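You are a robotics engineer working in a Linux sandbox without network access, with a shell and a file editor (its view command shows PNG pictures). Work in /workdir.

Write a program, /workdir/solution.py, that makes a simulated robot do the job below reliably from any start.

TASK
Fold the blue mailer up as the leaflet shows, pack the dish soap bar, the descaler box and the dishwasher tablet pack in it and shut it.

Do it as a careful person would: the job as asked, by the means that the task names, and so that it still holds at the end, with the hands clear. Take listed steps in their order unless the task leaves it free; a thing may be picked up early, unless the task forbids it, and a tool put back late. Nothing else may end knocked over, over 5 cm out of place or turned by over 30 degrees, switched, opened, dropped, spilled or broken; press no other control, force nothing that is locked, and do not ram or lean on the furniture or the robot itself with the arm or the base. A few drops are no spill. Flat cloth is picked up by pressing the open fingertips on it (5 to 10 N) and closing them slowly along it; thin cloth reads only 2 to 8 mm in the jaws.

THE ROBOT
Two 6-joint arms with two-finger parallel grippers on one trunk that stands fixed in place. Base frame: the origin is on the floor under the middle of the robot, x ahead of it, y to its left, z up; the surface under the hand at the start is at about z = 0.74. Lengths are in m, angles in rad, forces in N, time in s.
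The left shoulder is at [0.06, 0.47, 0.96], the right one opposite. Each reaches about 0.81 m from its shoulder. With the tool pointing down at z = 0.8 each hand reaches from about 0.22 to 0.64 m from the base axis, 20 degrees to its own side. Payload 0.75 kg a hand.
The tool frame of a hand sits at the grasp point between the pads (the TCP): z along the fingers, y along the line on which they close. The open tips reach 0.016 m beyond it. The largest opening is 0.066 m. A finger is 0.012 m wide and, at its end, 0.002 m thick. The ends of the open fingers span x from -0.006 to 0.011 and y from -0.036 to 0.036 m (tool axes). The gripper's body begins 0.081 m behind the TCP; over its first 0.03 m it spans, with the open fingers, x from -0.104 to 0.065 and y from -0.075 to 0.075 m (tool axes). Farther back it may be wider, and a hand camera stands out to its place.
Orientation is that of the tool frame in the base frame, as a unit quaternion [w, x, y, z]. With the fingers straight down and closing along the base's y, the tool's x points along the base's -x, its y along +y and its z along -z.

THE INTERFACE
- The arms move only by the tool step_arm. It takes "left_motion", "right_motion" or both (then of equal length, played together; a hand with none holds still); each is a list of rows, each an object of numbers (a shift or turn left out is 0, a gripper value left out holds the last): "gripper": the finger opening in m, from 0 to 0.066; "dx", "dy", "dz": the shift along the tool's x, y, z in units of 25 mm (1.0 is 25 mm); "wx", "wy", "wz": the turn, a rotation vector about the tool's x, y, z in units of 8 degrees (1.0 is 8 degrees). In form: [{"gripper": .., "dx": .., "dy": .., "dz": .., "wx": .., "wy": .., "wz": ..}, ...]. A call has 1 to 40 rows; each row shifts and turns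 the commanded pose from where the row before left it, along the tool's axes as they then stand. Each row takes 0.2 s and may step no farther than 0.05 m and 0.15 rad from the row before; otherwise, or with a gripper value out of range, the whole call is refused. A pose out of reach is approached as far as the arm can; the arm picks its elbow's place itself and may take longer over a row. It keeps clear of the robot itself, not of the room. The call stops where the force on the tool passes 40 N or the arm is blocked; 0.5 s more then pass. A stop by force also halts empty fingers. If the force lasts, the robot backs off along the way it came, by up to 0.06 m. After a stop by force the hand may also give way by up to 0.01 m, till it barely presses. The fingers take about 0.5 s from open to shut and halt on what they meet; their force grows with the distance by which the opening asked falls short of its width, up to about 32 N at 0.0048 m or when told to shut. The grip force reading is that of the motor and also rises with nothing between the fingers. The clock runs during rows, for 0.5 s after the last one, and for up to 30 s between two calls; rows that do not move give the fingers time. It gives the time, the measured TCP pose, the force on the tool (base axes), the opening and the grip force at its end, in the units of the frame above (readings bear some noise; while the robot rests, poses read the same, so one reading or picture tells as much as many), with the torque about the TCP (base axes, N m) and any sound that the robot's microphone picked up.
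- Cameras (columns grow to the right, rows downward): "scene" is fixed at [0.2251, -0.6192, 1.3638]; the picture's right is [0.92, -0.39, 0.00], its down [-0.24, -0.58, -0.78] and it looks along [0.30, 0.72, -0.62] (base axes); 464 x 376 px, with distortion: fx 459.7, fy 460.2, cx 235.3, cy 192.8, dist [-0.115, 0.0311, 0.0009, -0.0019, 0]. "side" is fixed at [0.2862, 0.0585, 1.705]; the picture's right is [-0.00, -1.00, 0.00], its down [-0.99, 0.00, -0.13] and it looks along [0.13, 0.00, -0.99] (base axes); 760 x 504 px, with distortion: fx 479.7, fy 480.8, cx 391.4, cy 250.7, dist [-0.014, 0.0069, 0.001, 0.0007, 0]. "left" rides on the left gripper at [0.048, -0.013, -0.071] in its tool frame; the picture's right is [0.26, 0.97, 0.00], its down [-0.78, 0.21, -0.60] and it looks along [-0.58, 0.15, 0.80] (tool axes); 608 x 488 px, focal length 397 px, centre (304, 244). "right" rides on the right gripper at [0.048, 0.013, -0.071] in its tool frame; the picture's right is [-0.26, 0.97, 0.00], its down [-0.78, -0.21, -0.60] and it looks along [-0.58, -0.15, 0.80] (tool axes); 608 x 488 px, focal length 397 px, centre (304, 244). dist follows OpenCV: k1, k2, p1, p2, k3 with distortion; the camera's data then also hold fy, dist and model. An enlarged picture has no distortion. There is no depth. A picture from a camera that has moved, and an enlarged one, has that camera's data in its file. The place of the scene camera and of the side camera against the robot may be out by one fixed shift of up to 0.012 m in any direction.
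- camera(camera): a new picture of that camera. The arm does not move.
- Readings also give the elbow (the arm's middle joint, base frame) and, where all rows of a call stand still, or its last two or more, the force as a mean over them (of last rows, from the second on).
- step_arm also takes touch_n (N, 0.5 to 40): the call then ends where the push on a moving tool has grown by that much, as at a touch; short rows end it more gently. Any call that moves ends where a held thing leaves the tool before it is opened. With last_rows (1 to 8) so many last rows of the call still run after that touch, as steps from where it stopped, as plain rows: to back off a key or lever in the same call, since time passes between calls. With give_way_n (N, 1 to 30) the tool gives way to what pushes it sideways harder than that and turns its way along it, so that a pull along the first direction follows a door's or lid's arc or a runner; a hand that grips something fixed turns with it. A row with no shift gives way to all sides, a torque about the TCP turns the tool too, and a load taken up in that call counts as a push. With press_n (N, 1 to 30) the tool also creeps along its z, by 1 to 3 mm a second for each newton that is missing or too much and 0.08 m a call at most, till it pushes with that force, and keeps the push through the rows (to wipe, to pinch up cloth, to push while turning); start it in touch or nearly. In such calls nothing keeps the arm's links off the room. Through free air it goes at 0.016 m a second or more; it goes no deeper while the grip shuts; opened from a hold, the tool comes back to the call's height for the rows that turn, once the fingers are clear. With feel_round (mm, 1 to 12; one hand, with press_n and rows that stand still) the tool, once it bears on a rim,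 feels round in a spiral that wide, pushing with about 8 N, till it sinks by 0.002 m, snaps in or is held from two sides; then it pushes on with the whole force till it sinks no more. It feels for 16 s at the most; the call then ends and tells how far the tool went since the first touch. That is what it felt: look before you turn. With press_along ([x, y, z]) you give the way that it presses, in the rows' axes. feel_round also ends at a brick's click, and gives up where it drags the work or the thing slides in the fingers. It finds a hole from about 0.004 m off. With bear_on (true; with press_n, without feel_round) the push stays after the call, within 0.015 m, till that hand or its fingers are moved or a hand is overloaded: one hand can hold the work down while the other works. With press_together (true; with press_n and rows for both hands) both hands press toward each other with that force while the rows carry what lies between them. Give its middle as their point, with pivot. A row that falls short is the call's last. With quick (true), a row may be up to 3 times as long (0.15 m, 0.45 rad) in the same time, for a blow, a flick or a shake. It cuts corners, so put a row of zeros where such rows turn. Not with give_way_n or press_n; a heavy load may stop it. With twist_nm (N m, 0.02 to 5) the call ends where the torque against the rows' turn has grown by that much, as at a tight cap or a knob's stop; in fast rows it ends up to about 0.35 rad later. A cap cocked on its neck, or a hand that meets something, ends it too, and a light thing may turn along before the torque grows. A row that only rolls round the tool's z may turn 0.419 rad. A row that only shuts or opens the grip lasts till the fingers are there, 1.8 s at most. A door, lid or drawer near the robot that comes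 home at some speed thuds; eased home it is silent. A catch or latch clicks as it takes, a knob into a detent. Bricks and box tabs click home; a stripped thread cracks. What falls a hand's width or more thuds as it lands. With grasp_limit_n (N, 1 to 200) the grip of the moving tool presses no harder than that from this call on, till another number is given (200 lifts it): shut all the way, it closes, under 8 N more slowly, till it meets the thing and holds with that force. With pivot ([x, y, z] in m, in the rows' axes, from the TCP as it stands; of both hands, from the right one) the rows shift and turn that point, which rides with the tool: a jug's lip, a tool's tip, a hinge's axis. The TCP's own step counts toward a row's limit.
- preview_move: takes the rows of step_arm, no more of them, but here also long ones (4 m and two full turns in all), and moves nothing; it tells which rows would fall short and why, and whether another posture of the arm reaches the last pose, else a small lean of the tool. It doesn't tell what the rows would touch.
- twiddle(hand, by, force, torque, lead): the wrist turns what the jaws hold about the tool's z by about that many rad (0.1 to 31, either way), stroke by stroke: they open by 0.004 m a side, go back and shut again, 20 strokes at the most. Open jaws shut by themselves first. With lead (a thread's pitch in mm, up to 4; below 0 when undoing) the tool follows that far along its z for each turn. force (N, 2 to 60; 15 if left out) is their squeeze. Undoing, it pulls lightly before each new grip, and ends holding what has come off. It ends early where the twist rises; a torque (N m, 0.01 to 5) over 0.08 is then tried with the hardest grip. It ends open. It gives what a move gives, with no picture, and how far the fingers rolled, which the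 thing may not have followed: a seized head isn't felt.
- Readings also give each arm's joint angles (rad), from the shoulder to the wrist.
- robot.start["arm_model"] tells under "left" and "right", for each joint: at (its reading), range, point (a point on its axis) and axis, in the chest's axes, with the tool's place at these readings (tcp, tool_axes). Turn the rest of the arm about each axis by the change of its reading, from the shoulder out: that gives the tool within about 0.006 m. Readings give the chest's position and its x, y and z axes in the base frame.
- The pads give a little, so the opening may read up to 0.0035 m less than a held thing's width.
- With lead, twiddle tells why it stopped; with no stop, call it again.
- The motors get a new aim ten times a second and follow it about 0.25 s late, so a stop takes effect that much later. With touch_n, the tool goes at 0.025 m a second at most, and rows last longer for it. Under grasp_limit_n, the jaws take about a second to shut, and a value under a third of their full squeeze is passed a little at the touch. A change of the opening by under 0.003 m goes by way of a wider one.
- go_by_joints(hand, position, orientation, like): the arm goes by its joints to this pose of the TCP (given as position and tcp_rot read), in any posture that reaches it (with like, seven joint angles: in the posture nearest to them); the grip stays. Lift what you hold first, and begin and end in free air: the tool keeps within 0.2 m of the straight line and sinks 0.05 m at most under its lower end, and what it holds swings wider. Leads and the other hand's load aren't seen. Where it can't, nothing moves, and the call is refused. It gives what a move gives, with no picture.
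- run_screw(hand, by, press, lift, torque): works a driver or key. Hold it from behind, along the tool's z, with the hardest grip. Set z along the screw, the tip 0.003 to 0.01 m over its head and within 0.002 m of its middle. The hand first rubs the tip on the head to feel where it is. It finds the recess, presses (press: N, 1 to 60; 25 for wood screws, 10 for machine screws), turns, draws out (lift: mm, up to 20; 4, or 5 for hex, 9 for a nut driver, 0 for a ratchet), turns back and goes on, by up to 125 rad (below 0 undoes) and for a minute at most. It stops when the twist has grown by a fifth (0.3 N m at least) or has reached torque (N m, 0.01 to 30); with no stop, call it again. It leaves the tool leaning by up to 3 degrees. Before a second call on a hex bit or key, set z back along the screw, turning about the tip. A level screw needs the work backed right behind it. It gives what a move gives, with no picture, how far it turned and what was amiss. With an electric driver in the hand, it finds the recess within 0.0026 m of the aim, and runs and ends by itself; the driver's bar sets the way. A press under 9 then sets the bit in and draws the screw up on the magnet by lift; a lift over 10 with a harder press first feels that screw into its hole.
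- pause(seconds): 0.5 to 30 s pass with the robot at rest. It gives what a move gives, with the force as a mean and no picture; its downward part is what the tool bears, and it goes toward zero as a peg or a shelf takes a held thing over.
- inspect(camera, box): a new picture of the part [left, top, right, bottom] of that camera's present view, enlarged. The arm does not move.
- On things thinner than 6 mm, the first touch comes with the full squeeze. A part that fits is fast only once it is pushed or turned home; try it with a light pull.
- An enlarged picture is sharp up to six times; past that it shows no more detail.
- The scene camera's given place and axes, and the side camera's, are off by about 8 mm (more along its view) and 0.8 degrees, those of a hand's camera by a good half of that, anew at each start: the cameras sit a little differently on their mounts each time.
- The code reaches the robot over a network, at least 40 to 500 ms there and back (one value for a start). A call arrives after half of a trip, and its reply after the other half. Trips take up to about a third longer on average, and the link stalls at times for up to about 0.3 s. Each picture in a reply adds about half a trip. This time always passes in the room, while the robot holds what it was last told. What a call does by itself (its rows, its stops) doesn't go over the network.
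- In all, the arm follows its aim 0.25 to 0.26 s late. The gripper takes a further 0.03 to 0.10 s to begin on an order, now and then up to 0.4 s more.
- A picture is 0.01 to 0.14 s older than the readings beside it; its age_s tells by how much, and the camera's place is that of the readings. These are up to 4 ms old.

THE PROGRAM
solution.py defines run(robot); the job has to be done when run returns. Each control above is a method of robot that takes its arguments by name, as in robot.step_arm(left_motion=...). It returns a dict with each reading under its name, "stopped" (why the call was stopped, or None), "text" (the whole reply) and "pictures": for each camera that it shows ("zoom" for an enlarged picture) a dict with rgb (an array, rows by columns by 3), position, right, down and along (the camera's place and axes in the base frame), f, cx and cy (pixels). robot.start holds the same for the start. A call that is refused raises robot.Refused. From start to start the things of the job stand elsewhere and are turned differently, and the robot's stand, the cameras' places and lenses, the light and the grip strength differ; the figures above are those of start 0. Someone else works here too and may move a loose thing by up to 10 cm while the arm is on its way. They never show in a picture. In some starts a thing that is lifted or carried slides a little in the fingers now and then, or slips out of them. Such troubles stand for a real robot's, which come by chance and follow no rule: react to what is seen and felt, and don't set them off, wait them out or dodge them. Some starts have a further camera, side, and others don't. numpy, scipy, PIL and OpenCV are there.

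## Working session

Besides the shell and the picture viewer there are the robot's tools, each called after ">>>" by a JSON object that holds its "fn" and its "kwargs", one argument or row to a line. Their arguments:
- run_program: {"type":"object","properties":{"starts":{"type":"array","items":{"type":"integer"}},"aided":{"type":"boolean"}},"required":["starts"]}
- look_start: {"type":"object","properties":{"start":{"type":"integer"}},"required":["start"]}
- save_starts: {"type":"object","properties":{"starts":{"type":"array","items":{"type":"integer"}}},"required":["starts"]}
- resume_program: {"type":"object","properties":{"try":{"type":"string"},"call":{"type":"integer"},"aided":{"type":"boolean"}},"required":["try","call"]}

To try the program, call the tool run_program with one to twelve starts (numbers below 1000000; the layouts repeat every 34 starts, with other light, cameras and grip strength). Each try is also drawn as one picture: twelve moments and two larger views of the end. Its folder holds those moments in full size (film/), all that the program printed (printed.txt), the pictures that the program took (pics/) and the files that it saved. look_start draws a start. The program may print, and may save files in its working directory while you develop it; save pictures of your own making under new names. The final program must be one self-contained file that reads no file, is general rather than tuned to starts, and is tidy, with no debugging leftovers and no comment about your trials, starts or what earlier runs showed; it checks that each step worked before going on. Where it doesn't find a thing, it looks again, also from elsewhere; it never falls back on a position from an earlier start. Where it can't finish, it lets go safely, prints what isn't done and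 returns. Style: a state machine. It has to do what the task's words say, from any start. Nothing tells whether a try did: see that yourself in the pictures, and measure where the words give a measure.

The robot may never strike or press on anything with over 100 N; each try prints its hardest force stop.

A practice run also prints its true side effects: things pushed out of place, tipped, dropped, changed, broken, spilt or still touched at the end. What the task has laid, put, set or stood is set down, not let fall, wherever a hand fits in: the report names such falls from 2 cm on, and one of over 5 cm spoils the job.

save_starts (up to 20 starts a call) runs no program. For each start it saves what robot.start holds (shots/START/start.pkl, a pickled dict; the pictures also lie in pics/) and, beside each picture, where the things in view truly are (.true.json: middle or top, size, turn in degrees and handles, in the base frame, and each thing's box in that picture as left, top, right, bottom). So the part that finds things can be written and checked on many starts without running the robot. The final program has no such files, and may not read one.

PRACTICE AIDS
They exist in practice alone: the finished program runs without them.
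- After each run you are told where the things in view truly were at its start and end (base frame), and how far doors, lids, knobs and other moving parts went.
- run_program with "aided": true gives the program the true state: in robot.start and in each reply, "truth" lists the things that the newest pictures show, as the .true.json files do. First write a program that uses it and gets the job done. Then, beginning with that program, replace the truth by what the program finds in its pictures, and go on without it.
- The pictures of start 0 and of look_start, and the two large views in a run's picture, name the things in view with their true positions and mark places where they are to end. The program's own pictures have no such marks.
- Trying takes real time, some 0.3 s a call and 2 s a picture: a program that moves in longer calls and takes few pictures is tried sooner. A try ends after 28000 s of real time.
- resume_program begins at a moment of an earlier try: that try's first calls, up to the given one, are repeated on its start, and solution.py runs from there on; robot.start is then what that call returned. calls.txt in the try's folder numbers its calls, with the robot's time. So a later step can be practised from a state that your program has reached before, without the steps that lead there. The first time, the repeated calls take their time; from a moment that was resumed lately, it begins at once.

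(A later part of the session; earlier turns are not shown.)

```bash
cd /workdir; cat dev/base.py dev/kin.py dev/arm.py
```

```text
import numpy as np, cv2, json, pickle, time
from scipy.spatial.transform import Rotation as Rot
HANDS=("left","right")
def unit(v):
    v=np.asarray(v,float); return v/np.linalg.norm(v)
def rotv(w): return Rot.from_rotvec(w).as_matrix()
def logr(R): return Rot.from_matrix(R).as_rotvec()
def pose(R,p):
    T=np.eye(4); T[:3,:3]=R; T[:3,3]=p; return T
def inv(T): return pose(T[:3,:3].T,-T[:3,:3].T@T[:3,3])
def read_pose(r,h):
    q=r[h+"_tcp_rot"]; return pose(Rot.from_quat([q[1],q[2],q[3],q[0]]).as_matrix(),r[h+"_position"])
def frame(z,x):
    z=unit(z); x=np.asarray(x,float); x=unit(x-z*(x@z)); return np.stack([x,np.cross(z,x),z],1)
def blend(A,B,s): return pose(A[:3,:3]@rotv(s*logr(A[:3,:3].T@B[:3,:3])),A[:3,3]+s*(B[:3,3]-A[:3,3]))
def line(A,B,step=0.03,turn=0.13):
    n=int(np.ceil(max(np.linalg.norm(B[:3,3]-A[:3,3])/step,np.linalg.norm(logr(A[:3,:3].T@B[:3,:3]))/turn,1)))
    return [blend(A,B,(i+1)/n) for i in range(n)]
class Raw:
    def __init__(s,robot):
        s.robot=robot; s.r=robot.start; s.cmd={h:read_pose(s.r,h) for h in HANDS}; s.log=[]
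    def play(s,paths,grip={},**kw):
        n=max(len(p) for p in paths.values()); rows={}
        for h,p in paths.items():
            p=list(p)+[p[-1]]*(n-len(p)); out=[]; A=s.cmd[h]
            for B in p:
                D=inv(A)@B; d=D[:3,3]/0.025; w=logr(D[:3,:3])/np.radians(8)
                out.append(dict(zip(("dx","dy","dz","wx","wy","wz"),map(float,[*d,*w])))); A=B
            if h in grip: out[0]["gripper"]=grip[h]
            rows[h+"_motion"]=out; s.cmd[h]=A
        for i in range(0,n,40):
            s.r=s.robot.step_arm(**{k:v[i:i+40] for k,v in rows.items()},**kw)
            if s.r["stopped"]: print("STOP",s.r["stopped"]); break
        s.log.append(dict(cmd=dict(s.cmd),r={k:v for k,v in s.r.items() if k!="pictures"}))
        return s.r
    def go(s,step=0.04,grip={},opts={},**t):
        return s.play({h:line(s.cmd[h],T,step) for h,T in t.items()},grip,**opts)
    def pic(s,cam,box=None):
        r=s.robot.camera(camera=cam) if box is None else s.robot.inspect(camera=cam,box=box)
        p=r["pictures"][cam if box is None else "zoom"]
        s.log.append(dict(cam=cam,pic=p,cmd=dict(s.cmd),r={k:v for k,v in s.r.items() if k!="pictures"},truth=r.get("truth")))
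        return p
    def save(s): pickle.dump(s.log,open("log.pkl","wb"))
def boxof(c,P,half):
    P=np.asarray(P)-c["position"]; z=P@c["along"]; u=P@c["right"]/z*c["f"]+c["cx"]; v=P@c["down"]/z*c["f"]+c["cy"]; k=half/z*c["f"]
    a=c["rgb"].shape[1]/c["rgb"].shape[0]
    return [int(u-k*a),int(v-k),int(u+k*a),int(v+k)]
class Kin:
    """Forward and inverse kinematics of one arm, from the model that the robot gives."""
    USED=[0,1,3,4,5,6]
    def __init__(s,start,hand):
        m=start["arm_model"][hand]; C=np.array(start["chest axes"],float).T; c=np.array(start["chest position"],float)
        pick=lambda k: np.array(m[k],float)[s.USED]
        s.at,s.range=pick("at"),pick("range")
        s.point=pick("point")@C.T+c; s.axis=pick("axis")@C.T; s.axis/=np.linalg.norm(s.axis,axis=1)[:,None]
        s.tool=pose(Rot.from_matrix(C@np.array(m["tool_axes"]).T).as_matrix(),C@m["tcp"]+c)
        s.K=np.array([[[0,-z,y],[z,0,-x],[-y,x,0]] for x,y,z in s.axis]); s.KK=s.K@s.K
    def chain(s,q):
        d=(q-s.at)[:,None,None]; Rs=np.eye(3)+np.sin(d)*s.K+(1-np.cos(d))*s.KK
        R,p=np.eye(3),np.zeros(3); pts=[]; axs=[]
        for Ri,c,a in zip(Rs,s.point,s.axis):
            pts.append(R@c+p); axs.append(R@a); p=p+R@(c-Ri@c); R=R@Ri
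        return pose(R,p)@s.tool,np.array(pts),np.array(axs)
    def fk(s,q): return s.chain(q)[0]
    def jac(s,q):
        T,pts,axs=s.chain(q); return T,np.vstack([np.cross(axs,T[:3,3]-pts).T,axs.T])
    def ik(s,T,q,n=30):
        q=np.array(q,float)
        for _ in range(n):
            A,J=s.jac(q); e=np.r_[T[:3,3]-A[:3,3],logr(T[:3,:3]@A[:3,:3].T)]
            if np.abs(e).max()<2e-5: break
            d=np.linalg.solve(J.T@J+1e-5*np.eye(6),J.T@e); q=q+d*min(1,0.4/np.abs(d).max())
        return q,np.abs(e).max()
    def margin(s,q): return min((q-s.range[:,0]).min(),(s.range[:,1]-q).min())
LAG=np.radians([0.3,0.55,0.5,0.35,0.25,0.3])
STIFF=np.array([45,265,227,12,60,12.])
class Arm:
    """One arm: what it reads, where it truly is and what it was last told."""
    def __init__(s,start,hand):
        s.hand=hand; s.kin=Kin(start,hand); s.off=np.zeros(6); s.gain=np.zeros(6); s.mount=np.eye(4); s.mid=np.radians([50,25,110,0,45,0])
        s.read(start); s.resync()
    def read(s,r):
        s.q,_=s.kin.ik(read_pose(r,s.hand),np.array(r[s.hand+"_joint angles"])[Kin.USED])
        s.force=np.array(r[s.hand+"_force"]); s.opening=r[s.hand+"_opening"]
    def resync(s): s.qc=s.q.copy(); s.qd=s.q.copy(); s.side=np.zeros(6); s.trim=np.zeros(6); s.load=np.zeros(3)
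    def real(s,q): return q+s.off+s.gain*(q-s.mid)
    def at(s,q): return s.kin.fk(s.real(q))
    @property
    def T(s): return s.at(s.q)
    @property
    def aim(s): return s.at(s.qd)
    def solve(s,T,q):
        r,e=s.kin.ik(T,s.real(q)); return (r-s.off+s.gain*s.mid)/(1+s.gain),e
    def joints(s,path):
        q=s.qd; out=[]
        for T in path:
            q,e=s.solve(T,q)
            if e>1e-3 or s.kin.margin(q)<0.03: raise RuntimeError(f"{s.hand} out of reach {np.round(T[:3,3],3)} {np.degrees(q).round()}")
            out.append(q)
        return out
    def rows(s,qs,load=None):
        out=[]; f0=s.load; f1=f0 if load is None else np.asarray(load,float); A=s.kin.fk(s.qc)
        for i,q in enumerate(qs):
            s.side=np.clip(s.side+(q-s.qd)/0.002,-1,1); s.qd=q; s.load=f0+(f1-f0)*(i+1)/len(qs)
            bend=s.kin.jac(q)[1][:3].T@s.load/STIFF
            s.qc=q+LAG*s.side+s.trim+bend
            B=s.kin.fk(s.qc); D=inv(A)@B; A=B
            out.append(dict(zip(("dx","dy","dz","wx","wy","wz"),map(float,[*D[:3,3]/0.025,*logr(D[:3,:3])/np.radians(8)]))))
        return out
def dense(qs,arm,step,turn):
    out=[]; a=arm.qd
    for b in qs:
        n=max(1,int(np.ceil(np.abs(b-a).max()/0.22)))
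        while True:
            part=[a+(b-a)*i/n for i in range(n+1)]; Ts=[arm.kin.fk(q) for q in part]; Ds=[inv(A)@B for A,B in zip(Ts,Ts[1:])]
            over=max(max(np.linalg.norm(D[:3,3])/step,np.linalg.norm(logr(D[:3,:3]))/turn) for D in Ds)
            if over<=1.02: break
            n=max(n+1,int(n*over))
        out+=part[1:]; a=b
    return out
class Body:
    def __init__(s,robot):
        s.robot=robot; s.r=robot.start; s.arm={h:Arm(robot.start,h) for h in HANDS}; s.log=[]
    def take(s,r):
        s.r=r
        for a in s.arm.values(): a.read(r)
    def run(s,qs,grip={},load={},step=0.03,turn=0.11,**kw):
        qs={h:dense(v,s.arm[h],step,turn) for h,v in qs.items()}; n=max(map(len,qs.values())); rows={}
        for h,v in qs.items():
            rows[h+"_motion"]=s.arm[h].rows(v+[v[-1]]*(n-len(v)),load.get(h))
            if h in grip: rows[h+"_motion"][0]["gripper"]=grip[h]
        for i in range(0,n,40):
            s.take(s.robot.step_arm(**{k:v[i:i+40] for k,v in rows.items()},**kw))
            if s.r["stopped"]:
                print("STOP",s.r["stopped"])
                for a in s.arm.values(): a.resync()
                raise RuntimeError("stopped")
        s.log.append(dict(q={h:(a.q,a.qd,a.qc) for h,a in s.arm.items()},r={k:v for k,v in s.r.items() if k!="pictures"}))
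    def move(s,paths,step=0.02,**kw):
        qs={}
        for h,p in paths.items():
            a=s.arm[h]; A=a.aim; full=[]
            for B in (p if isinstance(p,list) else [p]): full+=line(A,B,step,0.1); A=B
            qs[h]=a.joints(full)
        s.run(qs,**kw)
    def swing(s,targets,**kw):
        qs={}
        for h,T in targets.items():
            a=s.arm[h]; qs[h]=[best_joints(a,T)]
        s.run(qs,**kw)
    def learn(s,*hands):
        for h in hands:
            a=s.arm[h]; a.trim=a.trim+np.where(np.abs(a.side)>0.9,0.8*(a.qd-a.q),0)
    def settle(s,*hands,n=2,tol=0.001):
        for _ in range(n):
            todo=[h for h in hands if np.linalg.norm(s.arm[h].T[:3,3]-s.arm[h].aim[:3,3])>tol]
            if not todo: break
            for h in todo:
                a=s.arm[h]; e=a.qd-a.q; s.learn(h); a.side=np.where(np.abs(e)>0.001,np.sign(e),0)
            s.run({h:[s.arm[h].qd] for h in todo})
    def pic(s,cam,box=None,label=""):
        r=s.robot.camera(camera=cam) if box is None else s.robot.inspect(camera=cam,box=box)
        p=r["pictures"][cam if box is None else "zoom"]
        s.log.append(dict(cam=cam,pic=p,label=label,T={h:a.T for h,a in s.arm.items()},q={h:(a.q,a.qd,a.qc) for h,a in s.arm.items()},g={h:a.opening for h,a in s.arm.items()},truth=r.get("truth")))
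        return p
    def save(s): pickle.dump(s.log,open("log.pkl","wb"))
def best_joints(a,T):
    best=None
    for roll in (0,1.3,-1.3):
        for spin in (0,2,-2):
            q,e=a.solve(T,np.array([0.9,0.4,1.8,roll,0.9,spin]))
            if q[4]<0: q=q+[0,0,0,np.pi,-2*q[4],np.pi]
            q[[3,5]]=(q[[3,5]]+np.pi)%(2*np.pi)-np.pi; q,e=a.solve(T,q)
            if e<1e-3 and a.kin.margin(q)>0.03: return q
    raise RuntimeError(f"{a.hand} cannot reach {np.round(T[:3,3],3)} {np.degrees(q).round()}")
TIP=np.array([0.0035,0,0.016])
def tool(tip,z,x,dy=0.0):
    """Tool pose with the fingertip (dy to the side, for an open hand) at tip; mm."""
    R=frame(z,x); return pose(R,np.asarray(tip,float)/1000-R@(TIP+[0,dy/1000,0]))
def sd(a): return np.sin(np.radians(a))
def cd(a): return np.cos(np.radians(a))
```

```bash
cd /workdir; cat dev/x.py dev/e8.py dev/e6.py tools/mk.py
```

```text
np.set_printoptions(precision=1,suppress=True,linewidth=200)
class X(Body):
    dyl=0
    def __init__(s,robot):
        super().__init__(robot)
        s.arm["left"].off=np.radians([-1.0,-0.1,0.1,2.0,0.4,-2.6]); s.arm["right"].off=np.radians([-0.2,0.2,-0.4,0.2,0.7,-4.2])
        s.W=pose(rotv([0,0,YAW22]),[*C22,0.74]); s.cams=pickle.loads(CAMS)
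    def tip(s,h,dy=0): return apply(inv(s.W)@s.arm[h].T,TIP+[0,dy/1000,0])*1000
    def snap(s,label,P=(0,0,30),half=130,cam="side",dy=0):
        c=s.cams[cam]; box=boxof(c,apply(s.W,np.array(P)/1000),half/1000); s.pic(cam,box,label); s.say(label,s.log[-1]["truth"],dy)
    def say(s,label,truth=None,dy=0):
        o=[]
        for t in truth or []:
            n=t["name"][12:]
            if t["name"]=="blue mailer": o.insert(0,"M%s y%d t%d"%(np.round(apply(inv(s.W),t["centre"])*1000).astype(int),t["yaw"]+90,t["tilt"]))
            elif "now" in t and abs(t["now"])>=1.5: o.append(n.replace("left ","L").replace("right ","R").replace(" wall","").replace("wall ","").replace("lid wing","wing")+"=%.0f"%t["now"])
        f=lambda v:" ".join("%.0f"%u for u in v)
        print(label,"L",f(s.tip("left",s.dyl)),"/",f(s.arm["left"].force),"R",f(s.tip("right",dy)),"/",f(s.arm["right"].force),"|"," ".join(sorted(o)))
    def mv(s,step=0.02,grip={},load={},opts={},**p): s.move({h:[s.W@T for T in (v if isinstance(v,list) else [v])] for h,v in p.items()},step,grip=grip,load=load,**opts)
    def sw(s,grip={},**p): s.swing({h:s.W@T for h,T in p.items()},grip=grip)
def grab(b,T,f=8,g=None):
    """put hands down (tool poses by height) and press"""
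    b.sw(grip={h:0 if g is None else g for h in T},**{h:t(50) for h,t in T.items()}); b.learn(*T)
    b.mv(**{h:t(9) for h,t in T.items()}); b.settle(*T,n=1); b.mv(step=0.003,**{h:t(2.8) for h,t in T.items()})
    b.mv(load={h:[0,0,-f] for h in T},**{h:t(2.8) for h,t in T.items()})
def release(b,*hands,up=50):
    b.move({h:b.arm[h].aim for h in hands},load={h:[0,0,0] for h in hands}); b.move({h:pose(np.eye(3),[0,0,up/1000])@b.arm[h].aim for h in hands})
def rehome(b):
    b.pic("side",boxof(b.cams["side"],b.W[:3,3],0.15),"rehome"); t=[t for t in b.log.pop()["truth"] or [] if t["name"]=="blue mailer"]
    if t: b.W=pose(rotv([0,0,np.radians(t[0]["yaw"]+90)]),[*t[0]["centre"][:2],0.74]); print("home",t[0]["centre"],t[0]["yaw"])
def lean(k,t): return [0,-k*sd(t),-cd(t)]
def run(robot):
    b=X(robot)
    try: go(b)
    finally: b.save()
class Count:
    def __init__(s,robot,n): s._r=robot; s.n=n; s.start=robot.start; s.Refused=robot.Refused
    def __getattr__(s,k):
        f=getattr(s._r,k)
        def g(*a,**kw): s.n+=1; return f(*a,**kw)
        return g
def freeze(b):
    d={k:v for k,v in b.__dict__.items() if k not in("robot","log","r","arm","cams")}
    return pickle.dumps((b.robot.n,d,{h:{k:v for k,v in a.__dict__.items() if k!="kin"} for h,a in b.arm.items()}))
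def run(robot):
    robot=Count(robot,0); st=robot.start
    if STATE: robot.start={**pickle.loads(START0),**{k:v for k,v in st.items() if k!="arm_model"}}
    b=X(robot); marks={}
    if STATE:
        robot.n,d,arms=pickle.loads(STATE); b.__dict__.update(d)
        for h in HANDS: b.arm[h].__dict__.update(arms[h])
    try:
        for f in STEPS[FIRST:]:
            marks[f.__name__]=freeze(b); f(b)
        marks["end"]=freeze(b)
    except RuntimeError as e: print("ERR",e)
    finally:
        b.save(); pickle.dump(marks,open("marks.pkl","wb")); print("marks",{k:pickle.loads(v)[0] for k,v in marks.items()})
HAND={1:"left",-1:"right"}
def side(k,x,u,z,e,g=66,az=0,roll=0,flip=1):
    """hand of side k, pointing inward at elevation e; the lower fingertip at (x,k*u,z)"""
    d=[sd(az)*cd(e),-k*cd(az)*cd(e),-sd(e)]; R=frame(d,[-flip,0,0])@rotv([0,0,np.radians(k*roll)])
    return tool([x,k*u,z],d,R[:,0],k*flip*g/2)
def span(k,x,u,z,t): return tool([x,k*u,z+5*sd(t)],lean(k,t),[0,k,0])
def go1(b,k,path,load=None,g=None,step=0.02,**kw):
    h=HAND[k]; b.mv(step=step,grip={} if g is None else {h:g/1000},load={} if load is None else {h:load},opts=kw,**{h:path})
def sw1(b,k,T,g=None): h=HAND[k]; b.sw(grip={} if g is None else {h:g/1000},**{h:T}); b.learn(h)
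def hold2(b,k,x,u,t,f): grab(b,{HAND[k]:lambda z:span(k,x,u,z,t)},f,0.066)
def look(b,label,k=-1,P=(0,0,40),half=170,g=66,cam="side"):
    b.dyl=g/2 if k==1 else 0; b.snap(label,P,half,cam,dy=-g/2 if k==-1 else 0)
def truth_of(b,name,P):
    b.pic("side",boxof(b.cams["side"],P,0.12)); t=[t for t in b.log.pop()["truth"] or [] if t["name"]==name]
    return t[0] if t else dict(centre=P,yaw=0)
def carry(b,k,name,P,to,yaw):
    t=truth_of(b,name,P); h=HAND[k]; a=t["yaw"]%180+90
    def at(p,a,z): return pose(frame([0,0,-1],[cd(a),sd(a),0]),[p[0],p[1],0.74+z/1000])
    a=(a+90-180+k*-40+90)%180-90+180+k*40
    b.swing({h:at(t["centre"],a,80)},grip={h:0.066}); b.learn(h); b.move({h:at(t["centre"],a,19)}); b.move({h:b.arm[h].aim},grip={h:0.0})
    b.move({h:[at(t["centre"],a,70),at(to,yaw,70),at(to,yaw,20)]}); b.move({h:b.arm[h].aim},grip={h:0.066}); b.move({h:at(to,yaw,90)})
def pry(b,k,x,hinge,r,peak=35,e=45,N=8):
    h=HAND[k]; u=hinge+r; tip=lambda:b.tip(h,k*33)*[1,k,1]; go1(b,k,side(k,x,u+7,8,e)); b.settle(h)
    for attempt in range(4):
        go1(b,k,[side(k,x,u+5,3,e),side(k,x,u+3,0.5,e)],step=0.003); go1(b,k,side(k,x,u+3,0.5,e),load=[0,0,-3]); go1(b,k,[side(k,x,u,0.5,e)]*2,load=[0,-k*N,-3])
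        p=tip(); f=b.arm[h].force; at=lambda a:side(k,p[0],p[1]-r+r*cd(a),0.8+r*sd(a),e)
        go1(b,k,[at(peak*i/4) for i in (1,2,3,4)],load=[0,-k*N*0.9,-N*0.3]); p1=tip(); f1=b.arm[h].force
        look(b,"pried",k)
        go1(b,k,[side(k,x,u+4,r*sd(peak)*0.7,e),side(k,x,u+8,8,e),side(k,x,u+6,1.6,e)],load=[0,0,0])
        go1(b,k,side(k,x,u-6,1.6,e),step=0.004); p2=tip(); print("  push",p,f,"top",p1,f1,"probe",p2,b.arm[h].force)
        if p2[1]<u-3: return
        go1(b,k,side(k,x,u+7,6,e))
    raise RuntimeError("no lift")
def heave(b,k,s,r,hinge,end,peak,f,e=33):
    at=lambda a,u:side(k,s*(45.5+r*cd(a)+4*sd(a)),u,1.6+r*sd(a),e)
    go1(b,k,[at(0,end-10)]); go1(b,k,[at(0,hinge+7)],step=0.01); look(b,"under",k)
    go1(b,k,[at(2,hinge+6)],load=[0,-k*2,f]); go1(b,k,[at(a,hinge+6) for a in np.arange(5,peak+1,5)],load=[-s*f*sd(peak),-k*2,f*cd(peak)]); look(b,"heaved",k)
    go1(b,k,[at(a,hinge+8) for a in np.arange(peak-10,peak/2-12,-8)],load=[0,0,0]); go1(b,k,at(peak/2-14,end+25)); look(b,"off",k)
def anchor(b,h,q):
    T=b.arm[h].kin.fk(q); x,y,z,w=Rot.from_matrix(T[:3,:3]).as_quat()
    b.take(b.robot.go_by_joints(hand=h,position=list(map(float,T[:3,3])),orientation=[w,x,y,z],like=list(map(float,np.insert(q,2,0)))))
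    a=b.arm[h]; a.resync(); a.qc=q.copy(); a.qd=q.copy()
def test(b):
    global LAG
    LAG=LAG*0; b.W=pose(np.eye(3),[0.36,0,0.74]); rng=np.random.default_rng(0); out=[]
    C=[side(1,0,120,150,85),side(1,-80,120,110,40),side(1,150,120,110,35),side(1,150,150,130,80),side(1,0,200,150,45,flip=-1),span(1,0,110,110,25),side(1,-60,110,130,75,flip=-1),side(1,50,110,160,15)]
    S=np.diag([1,-1,1,1.]); S2=np.diag([1,-1,1,1.])
    for i,T in enumerate(C):
        q={"left":best_joints(b.arm["left"],b.W@T),"right":best_joints(b.arm["right"],b.W@S@T@S2)}
        if i==0:
            for h in HANDS: anchor(b,h,q[h])
            if hasattr(b.robot._r,"preview_move"): print(b.robot.preview_move(left_motion=[{"dx":0.0}])); print(b.r["text"]); print({k:v for k,v in b.r.items() if k.startswith("left")})
        else: b.run({h:[q[h]] for h in HANDS})
        s=rng.choice([-1,1],6)
        for j,m in enumerate((s,-s,s*[1,-1,1,-1,1,-1],-s*[1,-1,1,-1,1,-1])):
            if j%2==0: b.run({h:[q[h]-0.03*m] for h in HANDS})
            b.run({h:[q[h]+0.03*m*u for u in ((1,) if j<2 else (-0.6,-0.2,0.2,0.6,1))] for h in HANDS})
            out.append({h:(m,b.arm[h].q,b.arm[h].qc,np.array(b.r[h+"_joint angles"])[Kin.USED],b.r[h+"_force"],b.r[h+"_moment"]) for h in HANDS})
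    pickle.dump(out,open("id.pkl","wb"))
STEPS=[test]
def park(b):
    carry(b,-1,"dishwasher tablet pack",[0.476,-0.189,0.748],[0.26,-0.30],180)
def hold(b):
    sw1(b,-1,side(-1,-72,135,60,33),66); hold2(b,1,0,0,25,18)
def front1(b):
    pry(b,-1,-72,79.9,41); heave(b,-1,-1,50,79.9,121,50,3)
def back1(b):
    go1(b,-1,[side(-1,-90,150,50,33),side(-1,159,150,50,33)]); pry(b,-1,159,72.3,53.3); heave(b,-1,1,113,72.3,126,50,1.5)
def holdf(b):
    release(b,"left",up=80); go1(b,1,span(1,0,180,80,28)); hold2(b,1,0,180,28,20); look(b,"held")
def bk(a,u,r=113,off=0): 
    e=np.interp(a,[90,150],[25,50]); d=2+5*sd(a)+off
    return side(-1,45.5+r*cd(a)+d*sd(a),u,1.4+r*sd(a)-d*cd(a),e,0)
def back2(b):
    go1(b,-1,side(-1,150,160,50,25,0),g=0); go1(b,-1,[bk(16,140),bk(16,78)]); look(b,"under",g=0)
    U=lambda a:np.interp(a,[50,100],[78,62])
    for lo,hi in ((20,90),(100,140),(150,175)):
        go1(b,-1,[bk(a,U(a)) for a in [*np.arange(lo,hi,10),hi]],load=[-1.5*sd(hi),0,1.5*cd(hi)]); look(b,f"at{hi}",g=0)
    go1(b,-1,[bk(a,62) for a in np.arange(165,70,-10)],load=[0,0,0],step=0.03); look(b,"off",g=0); go1(b,-1,bk(75,150))
STEPS=[park,hold,front1,back1,holdf,back2]
"""mk.py dev/eN.py [run mark [first_step]]"""
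import sys,pickle,numpy as np,glob
TP=pickle.load(open('/workdir/tmp/true_pose.pkl','rb')); st=pickle.load(open('/workdir/shots/22/start.pkl','rb'))
cams={k:{**v,'rgb':np.zeros((v['rgb'].shape[0]//8,v['rgb'].shape[1]//8,0),'u1')} for k,v in st['pictures'].items()}
src=''.join(open(f'/workdir/dev/{f}.py').read() for f in ('base','kin','model','arm','x'))
src+=f"YAW22={TP[22][0]}; C22={[float(v) for v in TP[22][1]/1000]}; CAMS={pickle.dumps(cams)!r}\nSTART0={pickle.dumps({k:v for k,v in st.items() if k!='pictures'})!r}\n"+open(sys.argv[1]).read()
if len(sys.argv)>2:
    d=glob.glob(f'/workdir/runs/{int(sys.argv[2]):03d}*')[0]; s=pickle.load(open(d+'/marks.pkl','rb'))[sys.argv[3]]
    src+=f"STATE={s!r}\nFIRST=[f.__name__ for f in STEPS].index({sys.argv[-1]!r})\n"; print('resume',d.split('/')[-1],'call',pickle.loads(s)[0])
else: src+="STATE=None; FIRST=0\n"
open('/workdir/solution.py','w').write(src)
```

>>> {"fn": "run_program", "kwargs": {
  "starts": [22,12]
}}

```text
start 22: the program ran to its end; ended at 96 s after 59 calls; force stops 0; side effects: none; picture: runs/020_start22/film.png
truly, at the start (base frame, m): blue mailer middle [0.305, 0.025, 0.741], turned -91.0 degrees; dish soap bar middle [0.287, 0.337, 0.749], turned -31.0 degrees; blue mailer inside top [0.309, 0.025, 0.743], turned -91.0 degrees; descaler box middle [0.521, 0.192, 0.748], turned -110.0 degrees; dishwasher tablet pack middle [0.476, -0.189, 0.748], turned -54.0 degrees; vent tube middle [0.442, 0.425, 0.8], turned -90.0 degrees; vent tube middle [0.372, 0.425, 0.8], turned -90.0 degrees; vent tube middle [0.512, 0.425, 0.8], turned -90.0 degrees; blue mailer right wall top middle [0.303, -0.125, 0.741], turned to -0.0 degrees (shut 90.0, open 0.0); blue mailer right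 outer wall middle [0.304, -0.09, 0.741], turned to -0.0 degrees (shut 90.0, open 0.0); blue mailer right back ear middle [0.379, -0.075, 0.741], turned to 0.0 degrees (shut 90.0, open 0.0); blue mailer right inner wall middle [0.303, -0.159, 0.741], turned to -0.0 degrees (shut 90.0, open 0.0); blue mailer right front ear middle [0.229, -0.074, 0.741], turned to -0.0 degrees (shut 90.0, open 0.0); blue mailer right lid wing middle [0.456, -0.071, 0.741], turned to 0.0 degrees (shut 90.0, open 0.0); blue mailer back wall middle [0.382, 0.024, 0.741], turned to -0.0 degrees (shut 90.0, open 0.0); blue mailer front wall middle [0.228, 0.026, 0.741], turned to 0.0 degrees (shut 90.0, open 0.0)
truly, at the end (base frame, m): blue mailer middle [0.305, 0.025, 0.741], turned -91.0 degrees; dish soap bar middle [0.287, 0.337, 0.749], turned -31.0 degrees; blue mailer inside top [0.309, 0.025, 0.743], turned -91.0 degrees; descaler box middle [0.521, 0.192, 0.748], turned -110.0 degrees; dishwasher tablet pack middle [0.476, -0.189, 0.748], turned -54.0 degrees; blue mailer left back ear middle [0.381, 0.124, 0.741], turned to 0.0 degrees (shut 90.0, open 0.0); blue mailer left lid wing middle [0.457, 0.118, 0.741], turned to 0.0 degrees (shut 90.0, open 0.0); blue mailer right back ear middle [0.379, -0.075, 0.741], turned to 0.0 degrees (shut 90.0, open 0.0); blue mailer right lid wing middle [0.456, -0.071, 0.741], turned to 0.0 degrees (shut 90.0, open 0.0); blue mailer back wall middle [0.382, 0.024, 0.741], turned to -0.0 degrees (shut 90.0, open 0.0); blue mailer left outer wall middle [0.306, 0.14, 0.741], turned to -0.0 degrees (shut 90.0, open 0.0); blue mailer lid middle [0.457, 0.024, 0.741], turned to -0.0 degrees (shut 90.0, open 0.0); blue mailer right wall top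 middle [0.303, -0.125, 0.741], turned to -0.0 degrees (shut 90.0, open 0.0); blue mailer right outer wall middle [0.304, -0.09, 0.741], turned to -0.0 degrees (shut 90.0, open 0.0); blue mailer right inner wall middle [0.303, -0.159, 0.741], turned to -0.0 degrees (shut 90.0, open 0.0); blue mailer left wall top middle [0.306, 0.175, 0.741], turned to -0.0 degrees (shut 90.0, open 0.0)
truly, parts that move: blue mailer right wall top turns from 90 (shut) to 0 (open) degrees: -0 at the start, -0 to -0 on the way, -0 at the end; blue mailer right outer wall turns from 90 (shut) to 0 (open) degrees: -0 at the start, -0 to -0 on the way, -0 at the end; blue mailer right back ear turns from 90 (shut) to 0 (open) degrees: 0 at the start, 0 to 0 on the way, 0 at the end; blue mailer right inner wall turns from 90 (shut) to 0 (open) degrees: -0 at the start, -0 to -0 on the way, -0 at the end; blue mailer right front ear turns from 90 (shut) to 0 (open) degrees: -0 at the start, -0 to -0 on the way, -0 at the end; blue mailer right lid wing turns from 90 (shut) to 0 (open) degrees: 0 at the start, 0 to 0 on the way, 0 at the end; blue mailer back wall turns from 90 (shut) to 0 (open) degrees: -0 at the start, -0 to -0 on the way, -0 at the end; blue mailer front wall turns from 90 (shut) to 0 (open) degrees: 0 at the start, 0 to 0 on the way, 0 at the end
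{'stopped': None, 'text': 'every row is in reach', 'every row is in reach': '', 'pictures': {}}
time: 2.4
left_position: [0.3586, 0.0899, 0.8996]
left_tcp_rot: [0.006, -0.003, 1.0, -0.026]
left_force: [-2.2, 2.1, 0.0]
left_moment: [0.03, 0.01, -0.03]
left_opening: 0.0662
left_gripper_force: 0.1
left_joint angles: [0.895, 0.478, 0.0, 1.433, 0.026, 1.182, 0.89]
left_elbow: [0.1791, 0.3192, 1.1967]
right_position: [0.3609, -0.0874, 0.9049]
right_tcp_rot: [-0.002, 0.028, 0.999, 0.038]
right_force: [0.1, 0.4, 1.3]
right_moment: [-0.03, 0.01, 0.07]
right_opening: 0.0659
right_gripper_force: 0.1
right_joint angles: [0.883, 0.476, 0.0, 1.417, 0.054, 1.19, 0.92]
right_elbow: [0.1824, -0.3217, 1.2]
chest position: [-0.0001, 0.0002, 0.9601]
chest axes: [[1.0, 0.0, 0.0], [0.0, 1.0, 0.0], [0.0, 0.0, 1.0]]
{'left_position': [0.3586, 0.0899, 0.8996], 'left_tcp_rot': [0.006, -0.003, 1.0, -0.026], 'left_force': [-2.2, 2.1, 0.0], 'left_moment': [0.03, 0.01, -0.03], 'left_opening': 0.0662, 'left_gripper_force': 0.1, 'left_joint angles': [0.895, 0.478, 0.0, 1.433, 0.026, 1.182, 0.89], 'left_elbow': [0.1791, 0.3192, 1.1967]}
marks {'test': 0, 'end': 59}

start 12: the program ran to its end; ended at 112 s after 59 calls; force stops 0; side effects: none; picture: runs/020_start12/film.png
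truly, at the start (base frame, m): blue mailer middle [0.27, -0.037, 0.741], turned -90.0 degrees; dish soap bar middle [0.407, 0.175, 0.749], turned 123.0 degrees; blue mailer inside top [0.274, -0.037, 0.743], turned -90.0 degrees; descaler box middle [0.278, 0.285, 0.748], turned 27.0 degrees; dishwasher tablet pack middle [0.544, -0.233, 0.748], turned -39.0 degrees; blue mailer right back ear middle [0.345, -0.137, 0.741], turned to 0.0 degrees (shut 90.0, open 0.0); blue mailer right lid wing middle [0.421, -0.133, 0.741], turned to 0.0 degrees (shut 90.0, open 0.0); vent tube middle [0.372, 0.325, 0.8], turned -90.0 degrees; vent tube middle [0.442, 0.325, 0.8], turned -90.0 degrees; blue mailer right wall top middle [0.269, -0.187, 0.741], turned to -0.0 degrees (shut 90.0, open 0.0); blue mailer right outer wall middle [0.269, -0.152, 0.741], turned to -0.0 degrees (shut 90.0, open 0.0); blue mailer right inner wall middle [0.269, -0.221, 0.741], turned to -0.0 degrees (shut 90.0, open 0.0); blue mailer back wall middle [0.348, -0.037, 0.741], turned to -0.0 degrees (shut 90.0, open 0.0); blue mailer lid middle [0.423, -0.038, 0.741], turned to -0.0 degrees (shut 90.0, open 0.0); vent tube middle [0.512, 0.325, 0.8], turned -90.0 degrees; blue mailer tuck flap middle [0.494, -0.039, 0.741], turned to -0.0 degrees (shut 90.0, open 0.0)
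truly, at the end (base frame, m): blue mailer middle [0.27, -0.037, 0.741], turned -90.0 degrees; dish soap bar middle [0.407, 0.175, 0.749], turned 123.0 degrees; blue mailer inside top [0.274, -0.037, 0.743], turned -90.0 degrees; descaler box middle [0.278, 0.285, 0.748], turned 27.0 degrees; dishwasher tablet pack middle [0.544, -0.233, 0.748], turned -39.0 degrees; blue mailer left back ear middle [0.347, 0.062, 0.741], turned to 0.0 degrees (shut 90.0, open 0.0); blue mailer left lid wing middle [0.423, 0.057, 0.741], turned to 0.0 degrees (shut 90.0, open 0.0); blue mailer right lid wing middle [0.421, -0.133, 0.741], turned to 0.0 degrees (shut 90.0, open 0.0); blue mailer right back ear middle [0.345, -0.137, 0.741], turned to 0.0 degrees (shut 90.0, open 0.0); blue mailer left wall top middle [0.272, 0.113, 0.741], turned to -0.0 degrees (shut 90.0, open 0.0); blue mailer left outer wall middle [0.271, 0.078, 0.741], turned to -0.0 degrees (shut 90.0, open 0.0); blue mailer lid middle [0.423, -0.038, 0.741], turned to -0.0 degrees (shut 90.0, open 0.0); blue mailer left inner wall middle [0.272, 0.147, 0.741], turned to -0.0 degrees (shut 90.0, open 0.0); blue mailer back wall middle [0.348, -0.037, 0.741], turned to -0.0 degrees (shut 90.0, open 0.0); blue mailer tuck flap middle [0.494, -0.039, 0.741], turned to -0.0 degrees (shut 90.0, open 0.0); blue mailer right outer wall middle [0.269, -0.152, 0.741], turned to -0.0 degrees (shut 90.0, open 0.0)
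truly, parts that move: blue mailer right back ear turns from 90 (shut) to 0 (open) degrees: 0 at the start, 0 to 0 on the way, 0 at the end; blue mailer right lid wing turns from 90 (shut) to 0 (open) degrees: 0 at the start, 0 to 0 on the way, 0 at the end; blue mailer right wall top turns from 90 (shut) to 0 (open) degrees: -0 at the start, -0 to -0 on the way, -0 at the end; blue mailer right outer wall turns from 90 (shut) to 0 (open) degrees: -0 at the start, -0 to -0 on the way, -0 at the end; blue mailer right inner wall turns from 90 (shut) to 0 (open) degrees: -0 at the start, -0 to -0 on the way, -0 at the end; blue mailer back wall turns from 90 (shut) to 0 (open) degrees: -0 at the start, -0 to -0 on the way, -0 at the end; blue mailer lid turns from 90 (shut) to 0 (open) degrees: -0 at the start, -0 to -0 on the way, -0 at the end; blue mailer tuck flap turns from 90 (shut) to 0 (open) degrees: -0 at the start, -0 to -0 on the way, -0 at the end
{'stopped': None, 'text': 'every row is in reach', 'every row is in reach': '', 'pictures': {}}
time: 2.7
left_position: [0.3592, 0.0903, 0.8998]
left_tcp_rot: [0.006, -0.006, 1.0, -0.025]
left_force: [-2.0, 4.0, -0.2]
left_moment: [0.06, 0.05, -0.05]
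left_opening: 0.0658
left_gripper_force: 0.1
left_joint angles: [0.894, 0.48, 0.0, 1.429, 0.024, 1.187, 0.895]
left_elbow: [0.1829, 0.3222, 1.1974]
right_position: [0.362, -0.0893, 0.9044]
right_tcp_rot: [0.0, 0.03, 0.999, 0.039]
right_force: [-0.6, 0.3, 0.8]
right_moment: [-0.02, -0.04, 0.04]
right_opening: 0.0663
right_gripper_force: 0.1
right_joint angles: [0.881, 0.473, 0.0, 1.424, 0.051, 1.183, 0.922]
right_elbow: [0.1796, -0.3236, 1.2013]
chest position: [-0.0, 0.0, 0.96]
chest axes: [[1.0, 0.0, 0.0], [0.0, 1.0, 0.0], [0.0, 0.0, 1.0]]
{'left_position': [0.3592, 0.0903, 0.8998], 'left_tcp_rot': [0.006, -0.006, 1.0, -0.025], 'left_force': [-2.0, 4.0, -0.2], 'left_moment': [0.06, 0.05, -0.05], 'left_opening': 0.0658, 'left_gripper_force': 0.1, 'left_joint angles': [0.894, 0.48, 0.0, 1.429, 0.024, 1.187, 0.895], 'left_elbow': [0.1829, 0.3222, 1.1974]}
marks {'test': 0, 'end': 59}
```

```bash
cd /workdir; cat dev/model.py dev/shape.py tools/des.py tools/dry.py tools/show.py tools/lib.py
```

```text
THICK=0.0028
def mirrored(pts): return pts+[(x,-y) for x,y in pts[::-1]]
def panel_table():
    """name: parent, outline and a point and the axis of its crease, in mm on the flat blank (x to the lid, y to the left)."""
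    t={"base":(None,mirrored([(-45.55,83.3),(45.55,83.3)]),(0,0),(1,0)),
       "front":("base",mirrored([(-97,2),(-101,8.5),(-107.8,11.3),(-107.8,79.9),(-45.55,79.9)]),(-45.55,0),(0,1)),
       "back":("base",mirrored([(45.55,79.9),(108.4,79.9)]),(45.55,0),(0,-1)),
       "lid":("back",mirrored([(108.4,72.3),(196,72.3)]),(108.4,0),(0,-1)),
       "tuck":("lid",mirrored([(196,67.2),(230,67.2),(239,65.5),(246.3,60.6),(251,53.5),(252.7,45)]),(196,0),(0,-1))}
    ear=[(49,79.9),(49,116.6),(53.2,121),(90.3,121),(104.9,96),(106,79.9)]
    for n,k in (("left",1),("right",-1)):
        for name,parent,pts,y in (
            ("outer","base",[(-45.5,83.3),(-46.7,89.5),(-46.7,146.3),(46.7,146.3),(46.7,89.5),(45.5,83.3)],83.3),
            ("top",n+" outer",[(-42.4,146.3),(-42.3,153.15),(42.3,153.15),(42.4,146.3)],146.3),
            ("inner",n+" top",[(-42.3,153.15),(-39.2,213.9),(39.2,213.9),(42.3,153.15)],153.15),
            ("back ear","back",ear,79.9),("front ear","front",[(-x,y) for x,y in ear[::-1]],79.9),
            ("wing","lid",[(111.7,72.3),(112.8,81),(117.2,92.8),(124.9,104),(136.5,116.2),(148.5,125.6),(170.2,125.6),(189.6,72.3)],72.3)):
            t[n+" "+name]=(parent,[(a,k*b) for a,b in pts[::k]],(0,k*y),(k,0))
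    return t
PANELS=panel_table(); NAMES=list(PANELS); HINGES=NAMES[1:]
def panel_poses(angles):
    """Pose of each panel (flat-blank coordinates to mailer frame, whose origin is in the base's mid plane); angles in degrees."""
    out={"base":np.eye(4)}
    for n in HINGES:
        parent,_,c,a=PANELS[n]; c=np.array([*c,0])/1000; R=rotv(np.array([*a,0])*np.radians(angles.get(n,0)))
        out[n]=out[parent]@pose(R,c-R@c)
    return out
def apply(T,P): return np.asarray(P)@T[:3,:3].T+T[:3,3]
def rim_samples(step=0.003):
    """Points on the cut edges: panel, place and outward normal."""
    polys={n:np.float32(PANELS[n][1]) for n in NAMES}; out=[]
    for n,p in polys.items():
        for a,b in zip(p,np.roll(p,-1,0)):
            L=np.linalg.norm(b-a); d=(b-a)/L; nrm=np.array([-d[1],d[0]]); k=max(1,int(L/1000/step))
            for u in (np.arange(k)+0.5)/k:
                q=a+u*(b-a); o=q+0.8*nrm
                if not any(cv2.pointPolygonTest(v,tuple(map(float,o)),False)>=0 for v in polys.values()) and not (abs(q[0])<12 and abs(q[1])>213):
                    out.append((NAMES.index(n),*q/1000,*nrm))
    for k in (1,-1):
        for x in np.arange(-9,10,3.0):
            out+=[(0,x/1000,k*0.074,0,k),(0,x/1000,k*0.0794,0,-k)]
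        out+=[(0,e*0.011,k*0.0767,-e,0) for e in (1,-1)]
    return np.array(out)
RIM=rim_samples()
class Cam:
    def __init__(s,pic):
        s.rgb=pic["rgb"]; s.T=pose(Rot.from_matrix(np.stack([pic["right"],pic["down"],pic["along"]],1)).as_matrix(),pic["position"])
        s.f=np.array([pic["f"],pic.get("fy",pic["f"])]); s.c=np.array([pic["cx"],pic["cy"]])-0.5; s.dist=pic.get("dist")
    def project(s,P,T=None):
        T=s.T if T is None else T; Q=(np.asarray(P)-T[:3,3])@T[:3,:3]; z=np.maximum(Q[...,2:],1e-3); n=Q[...,:2]/z
        if s.dist is not None:
            k1,k2,p1,p2,k3=s.dist; x,y=n[...,0],n[...,1]; r=np.minimum(x*x+y*y,1.2); g=1+r*(k1+r*(k2+r*k3))
            n=np.stack([x*g+2*p1*x*y+p2*(r+2*x*x),y*g+p1*(r+2*y*y)+2*p2*x*y],-1)
        return n*s.f+s.c
def sample(img,uv):
    uv=np.float32(uv); sh=uv.shape[:-1]; uv=uv.reshape(sh[0],-1,2)
    return cv2.remap(img,uv[...,0],uv[...,1],cv2.INTER_LINEAR,borderValue=0).reshape(*sh,*img.shape[2:])
def nudge(T,d): return pose(rotv(d[3:])@T[:3,:3],T[:3,3]+d[:3])
def fit_flat(cam,M,T=None,reaches=(40,25,12,6,4,3,3),keep=None):
    """Camera pose from the outline of the flat blank at M."""
    T=cam.T if T is None else T; T0=T; im=cam.rgb.astype("f4"); blue=cv2.GaussianBlur(im[...,2]-0.6*im[...,0],(0,0),0.7)
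    isblue=cv2.GaussianBlur(((im[...,2]-im[...,0])>0.2*im[...,2]+8).astype("f4"),(0,0),0.7); warm=cv2.GaussianBlur((im[...,0]-im[...,2]>12).astype("f4"),(0,0),0.7)
    rim=RIM if keep is None else RIM[np.isin(RIM[:,0],[NAMES.index(n) for n in keep])]
    P=apply(M,np.c_[rim[:,1:3],np.full(len(rim),THICK/2)]); N=np.c_[rim[:,3:5],np.zeros(len(rim))]@M[:3,:3].T; D=np.cross(N,M[:3,2])
    h,w=blue.shape
    for reach in reaches:
        uv=cam.project(P,T); t=cam.project(P+1e-4*D,T)-uv; n=np.c_[-t[:,1],t[:,0]]; n/=np.linalg.norm(n,axis=1)[:,None]+1e-12
        n*=np.sign(((cam.project(P+1e-4*N,T)-uv)*n).sum(1))[:,None]
        ks=np.arange(-reach-2,reach+2.1,0.5); G=uv[:,None]+ks[None,:,None]*n[:,None]
        pr=sample(blue,G); g=pr[:,:-4]-pr[:,4:]; C=G[:,2:-2]
        ok=(sample(isblue,C-2.5*n[:,None])>0.5)&(np.maximum(sample(warm,C+3*n[:,None]),sample(warm,C+6*n[:,None]))>0.5)
        sc=np.where(ok,g,0)*(1-0.5*np.abs(ks[2:-2])/(reach+1)); i=np.clip(sc.argmax(1),1,g.shape[1]-2); j=np.arange(len(i))
        a,b,c=g[j,i-1],g[j,i],g[j,i+1]; off=ks[2:-2][i]+0.5*np.clip(0.5*(a-c)/np.minimum(a-2*b+c,-1e-3),-1,1)
        use=(sc.max(1)>10)&(uv[:,0]>3)&(uv[:,0]<w-4)&(uv[:,1]>3)&(uv[:,1]<h-4)
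        if use.sum()<15: return T0,0,9
        E=(uv+off[:,None]*n)[use]; Pu=P[use]; nu=n[use]
        for _ in range(4):
            f=lambda A:((cam.project(Pu,A)-E)*nu).sum(1)
            r=f(T); J=np.stack([(f(nudge(T,1e-5*e))-r)/1e-5 for e in np.eye(6)],1); sg=max(reach/5,0.6); W=1/(1+(r/sg)**2)/sg**2
            Pr=np.diag(1/np.r_[[0.01]*3,[0.06]*3]**2); d0=np.r_[T[:3,3]-T0[:3,3],logr(T[:3,:3]@T0[:3,:3].T)]
            T=nudge(T,-np.linalg.solve(J.T@(J*W[:,None])+Pr,J.T@(W*r)+Pr@d0))
    return T,int((np.abs(r)<1).sum()),float(np.median(np.abs(r)))
def flat_pose(x,y,yaw): return pose(rotv([0,0,yaw]),[x,y,0.74+THICK/2])
def block(x,y,z,step=8):
    g=[np.linspace(a,b,int(abs(b-a)/step)+2) for a,b in (x,y,z)]; P=np.stack(np.meshgrid(*g,indexing="ij"),-1); m=np.ones(P.shape[:3],bool); m[1:-1,1:-1,1:-1]=False
    return P[m]
def finger_points():
    out=[]
    for z in np.r_[16,13,10,np.arange(6,-82,-5.0)]:
        x0=np.interp(z,[-81,-66,-58,16],[-22,-29,-28,-1.5]); x1=np.interp(z,[-81,-62,-52,-36,16],[16,27,27,17,8.5])
        y0=np.interp(z,[-81,16],[6,0]); y1=np.interp(z,[-81,-42,16],[27,24,1.8])
        out+=[(x,y,z) for x in np.linspace(x0,x1,5) for y in (y0,y1)]
    return np.array(out)
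FINGER=finger_points()
TRUNK=np.vstack([block((-25,15),(-75,75),(-110,-81)),block((15,30),(-45,45),(-110,-81)),block((-104,-55),(-22,22),(-145,-83)),block((-55,-25),(-18,18),(-135,-105)),block((-32,28),(-30,30),(-230,-110),12)])
def hand_points(hand,opening):
    """Points on the gripper's surface, in the tool frame."""
    f=FINGER+[0,500*opening,0]; y=13 if hand=="right" else -13
    return np.vstack([f,f*[1,-1,1],TRUNK,block((42,65),(y-12,y+12),(-90,-65))])/1000
exec(open('/workdir/tools/lib.py').read()); exec(open('/workdir/dev/arm.py').read()); exec(open('/workdir/tools/geo.py').read())
ST=start(22); ARM={h:Arm(ST,h) for h in HANDS}; W=pose(np.eye(3),[0.365,0,0.74]); MID=pose(np.eye(3),[0,0,0.0014])
def fine(h,g):
    P=hand_points(h,g); return P
def signed(P,ang):
    """per panel: (gap mm, index of the nearest hand point); a negative gap means the hand has points on both sides"""
    pp=panel_poses(ang); out={}
    for n in NAMES:
        Q=apply(inv(MID@pp[n]),P)*1000; poly=np.array(PANELS[n][1]); a=poly; b=np.roll(poly,-1,0); d=b-a
        t=np.clip(((Q[:,None,:2]-a)*d).sum(2)/(d*d).sum(1),0,1); e=np.linalg.norm(Q[:,None,:2]-a-t[...,None]*d,axis=2).min(1)
        ins=(((a[:,1]>Q[:,1:2])!=(b[:,1]>Q[:,1:2]))&(Q[:,:1]<a[:,0]+(Q[:,1:2]-a[:,1])*d[:,0]/np.where(d[:,1]==0,1e-9,d[:,1]))).sum(1)%2==1
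        e0=e.copy(); e[ins]=0; g=np.hypot(e,np.maximum(np.abs(Q[:,2])-1.4,0)); i=g.argmin(); gap=g[i]
        near=ins&(np.abs(Q[:,2])<5)
        if near.any() and Q[near,2].min()<0<Q[near,2].max(): i=np.flatnonzero(near)[e0[near].argmax()]; gap=-e0[i]
        out[n]=(gap,i)
    return out
def chk(h,T,g,ang,label='',lim=10,other=None):
    L=hand_points(h,g); P=apply(T,L); o=[]
    for n,(gap,i) in signed(P,ang).items():
        if gap<lim: o.append('%s %.0f@(%d,%d,%d)'%(n.replace('left ','L').replace('right ','R'),gap,*L[i]*1000))
    try: q=np.degrees(best_joints(ARM[h],W@T)).round().astype(int); qs=str(q[3:])
    except RuntimeError as e: qs='UNREACH '+str(e)[-40:]
    A=apply(W,P); far=L[:,2]<-0.03; pl=np.maximum(A[:,0]-0.175,A[:,2]-0.83).min()*1000
    s=' oth %.0f'%(cKDTree(P).query(apply(other[1],hand_points(other[0],other[2])))[0].min()*1000) if other else ''
    print(label,h[0],qs,'tab %.0f'%(P[far,2].min()*1000),'plate %.0f'%pl if pl<40 else '','xmax %.0f'%(P[:,0].max()*1000),s,'|','; '.join(o))
def azel(az,e): return [cd(e)*cd(az),cd(e)*sd(az),-sd(e)]
def pic(items,out='/workdir/tmp/a.png',**k): cv2.imwrite(out,np.vstack([views(np.eye(4),a,hs,**k) for a,hs in items]))
import sys,pickle,numpy as np,runpy,io,contextlib,os
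os.chdir('/workdir/tmp')
G=runpy.run_path('/workdir/solution.py'); globals().update({k:v for k,v in G.items() if not k.startswith('__')})
exec(open('/workdir/dev/shape.py').read()); from scipy.spatial import cKDTree
class Mock:
    class Refused(Exception): pass
    def __init__(s,n):
        s.start=pickle.load(open(f'/workdir/shots/{n}/start.pkl','rb')); s.r=dict(s.start); s.K={h:Kin(s.start,h) for h in HANDS}
        s.T={h:read_pose(s.r,h) for h in HANDS}; s.q={h:np.array(s.r[h+'_joint angles'])[Kin.USED] for h in HANDS}; s.t=0; s.n=0
    def step_arm(s,**kw):
        s.n+=1; s.t+=0.6+0.2*max(len(v) for k,v in kw.items() if k.endswith('motion'))
        tr={h:[s.T[h]] for h in HANDS}
        for h in HANDS:
            for row in kw.get(h+'_motion',[]):
                d=np.array([row.get(k,0) for k in ('dx','dy','dz')])*0.025; w=np.array([row.get(k,0) for k in ('wx','wy','wz')])*np.radians(8)
                assert np.linalg.norm(d)<=0.05 and np.linalg.norm(w)<=0.15,(h,d,w)
                s.T[h]=s.T[h]@pose(rotv(w),d); s.q[h],e=s.K[h].ik(s.T[h],s.q[h])
                if abs(s.q[h][4])<0.2: print('  near singular',s.n,h,np.degrees(s.q[h]).round(),file=sys.stderr)
                tr[h].append(s.T[h])
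                if 'gripper' in row: s.r[h+'_opening']=row['gripper']
            x,y,z,w=Rot.from_matrix(s.T[h][:3,:3]).as_quat(); s.r[h+'_position']=s.T[h][:3,3].copy(); s.r[h+'_tcp_rot']=[w,x,y,z]; s.r[h+'_joint angles']=np.insert(s.q[h],2,0)
        gap=9;plate=9;low=9
        for i in range(max(map(len,tr.values()))):
            P=[apply(tr[h][min(i,len(tr[h])-1)],hand_points(h,s.r[h+'_opening'])) for h in HANDS]; A=np.vstack(P)
            gap=min(gap,cKDTree(P[0]).query(P[1],distance_upper_bound=0.05)[0].min()); plate=min(plate,np.maximum(A[:,0]-0.175,A[:,2]-0.83).min()); low=min(low,A[:,2].min()-0.74)
        if gap<0.02 or plate<0.012: print('  call',s.n,'gap %.0f plate %.0f low %.0f'%(gap*1e3,plate*1e3,low*1e3),file=sys.stderr)
        return dict(s.r)
    def go_by_joints(s,hand,position,orientation,like=None):
        w,x,y,z=orientation; s.T[hand]=pose(Rot.from_quat([x,y,z,w]).as_matrix(),position); s.q[hand]=np.array(like)[Kin.USED]; return s.step_arm(**{hand+'_motion':[{}]})
    def pause(s,seconds): s.t+=seconds; return dict(s.r)
    def camera(s,camera): return {'pictures':s.start['pictures']}
    def inspect(s,camera,box): return {'pictures':{'zoom':s.start['pictures'][camera]}}
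m=Mock(int(sys.argv[1]) if len(sys.argv)>1 else 22)
if G.get('STATE'):
    for h,a in pickle.loads(G['STATE'])[2].items(): m.q[h]=a['qc']; m.T[h]=m.K[h].fk(a['qc']); m.r[h+'_opening']=a['opening']
o=io.StringIO()
with contextlib.redirect_stdout(o): G['run'](m)
print(*[l for l in o.getvalue().split('\n') if l.startswith('ERR')])
print('dry ok',m.n,'calls',round(m.t),'s')
import sys,pickle,glob,os
sys.path.insert(0,'/workdir/tools'); from mont import mont
d=sorted(glob.glob('/workdir/runs/*'),key=os.path.getmtime)[-1]
W=int(sys.argv[1]) if len(sys.argv)>1 else 4
L=[l for l in pickle.load(open(d+'/log.pkl','rb')) if 'pic' in l]
if len(sys.argv)>2: L=eval('L['+sys.argv[2]+']')
w=min(1600//W,600)
mont([l['pic']['rgb'][:,:,::-1] for l in L],'/workdir/tmp/a.png',W,(w,int(w*0.81)),[l['label'] for l in L]); print(d,len(L))
import sys,pickle,glob,json,os
sys.path.insert(0,'/workdir/tools'); from mont import mont
for f in ('base','kin','model'): exec(open(f'/workdir/dev/{f}.py').read())
np.set_printoptions(precision=1,suppress=True,linewidth=200)
TP=pickle.load(open('/workdir/tmp/true_pose.pkl','rb'))
def true_M(s): y,c=TP[s%34]; return flat_pose(c[0]/1000,c[1]/1000,y)
def start(s): return pickle.load(open(f'/workdir/shots/{s}/start.pkl','rb'))
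def draw(cam,M,ang={},T=None,col=(0,255,255),im=None,z=THICK/2):
    im=cam.rgb[:,:,::-1].copy() if im is None else im; pp=panel_poses(ang)
    for n in NAMES:
        p=np.array(PANELS[n][1])/1000; p=np.vstack([np.linspace(a,b,6) for a,b in zip(p,np.roll(p,-1,0))]); P=apply(M@pp[n],np.c_[p,np.full(len(p),z)])
        TT=cam.T if T is None else T; uv=cam.project(P,TT); ok=(P-TT[:3,3])@TT[:3,2]>0.01
        for i in range(len(uv)-1):
            if ok[i] and ok[i+1]: cv2.line(im,tuple(np.int32(uv[i]*8)),tuple(np.int32(uv[i+1]*8)),col,1,cv2.LINE_AA,3)
    return im
exec(open('/workdir/dev/shape.py').read())
```

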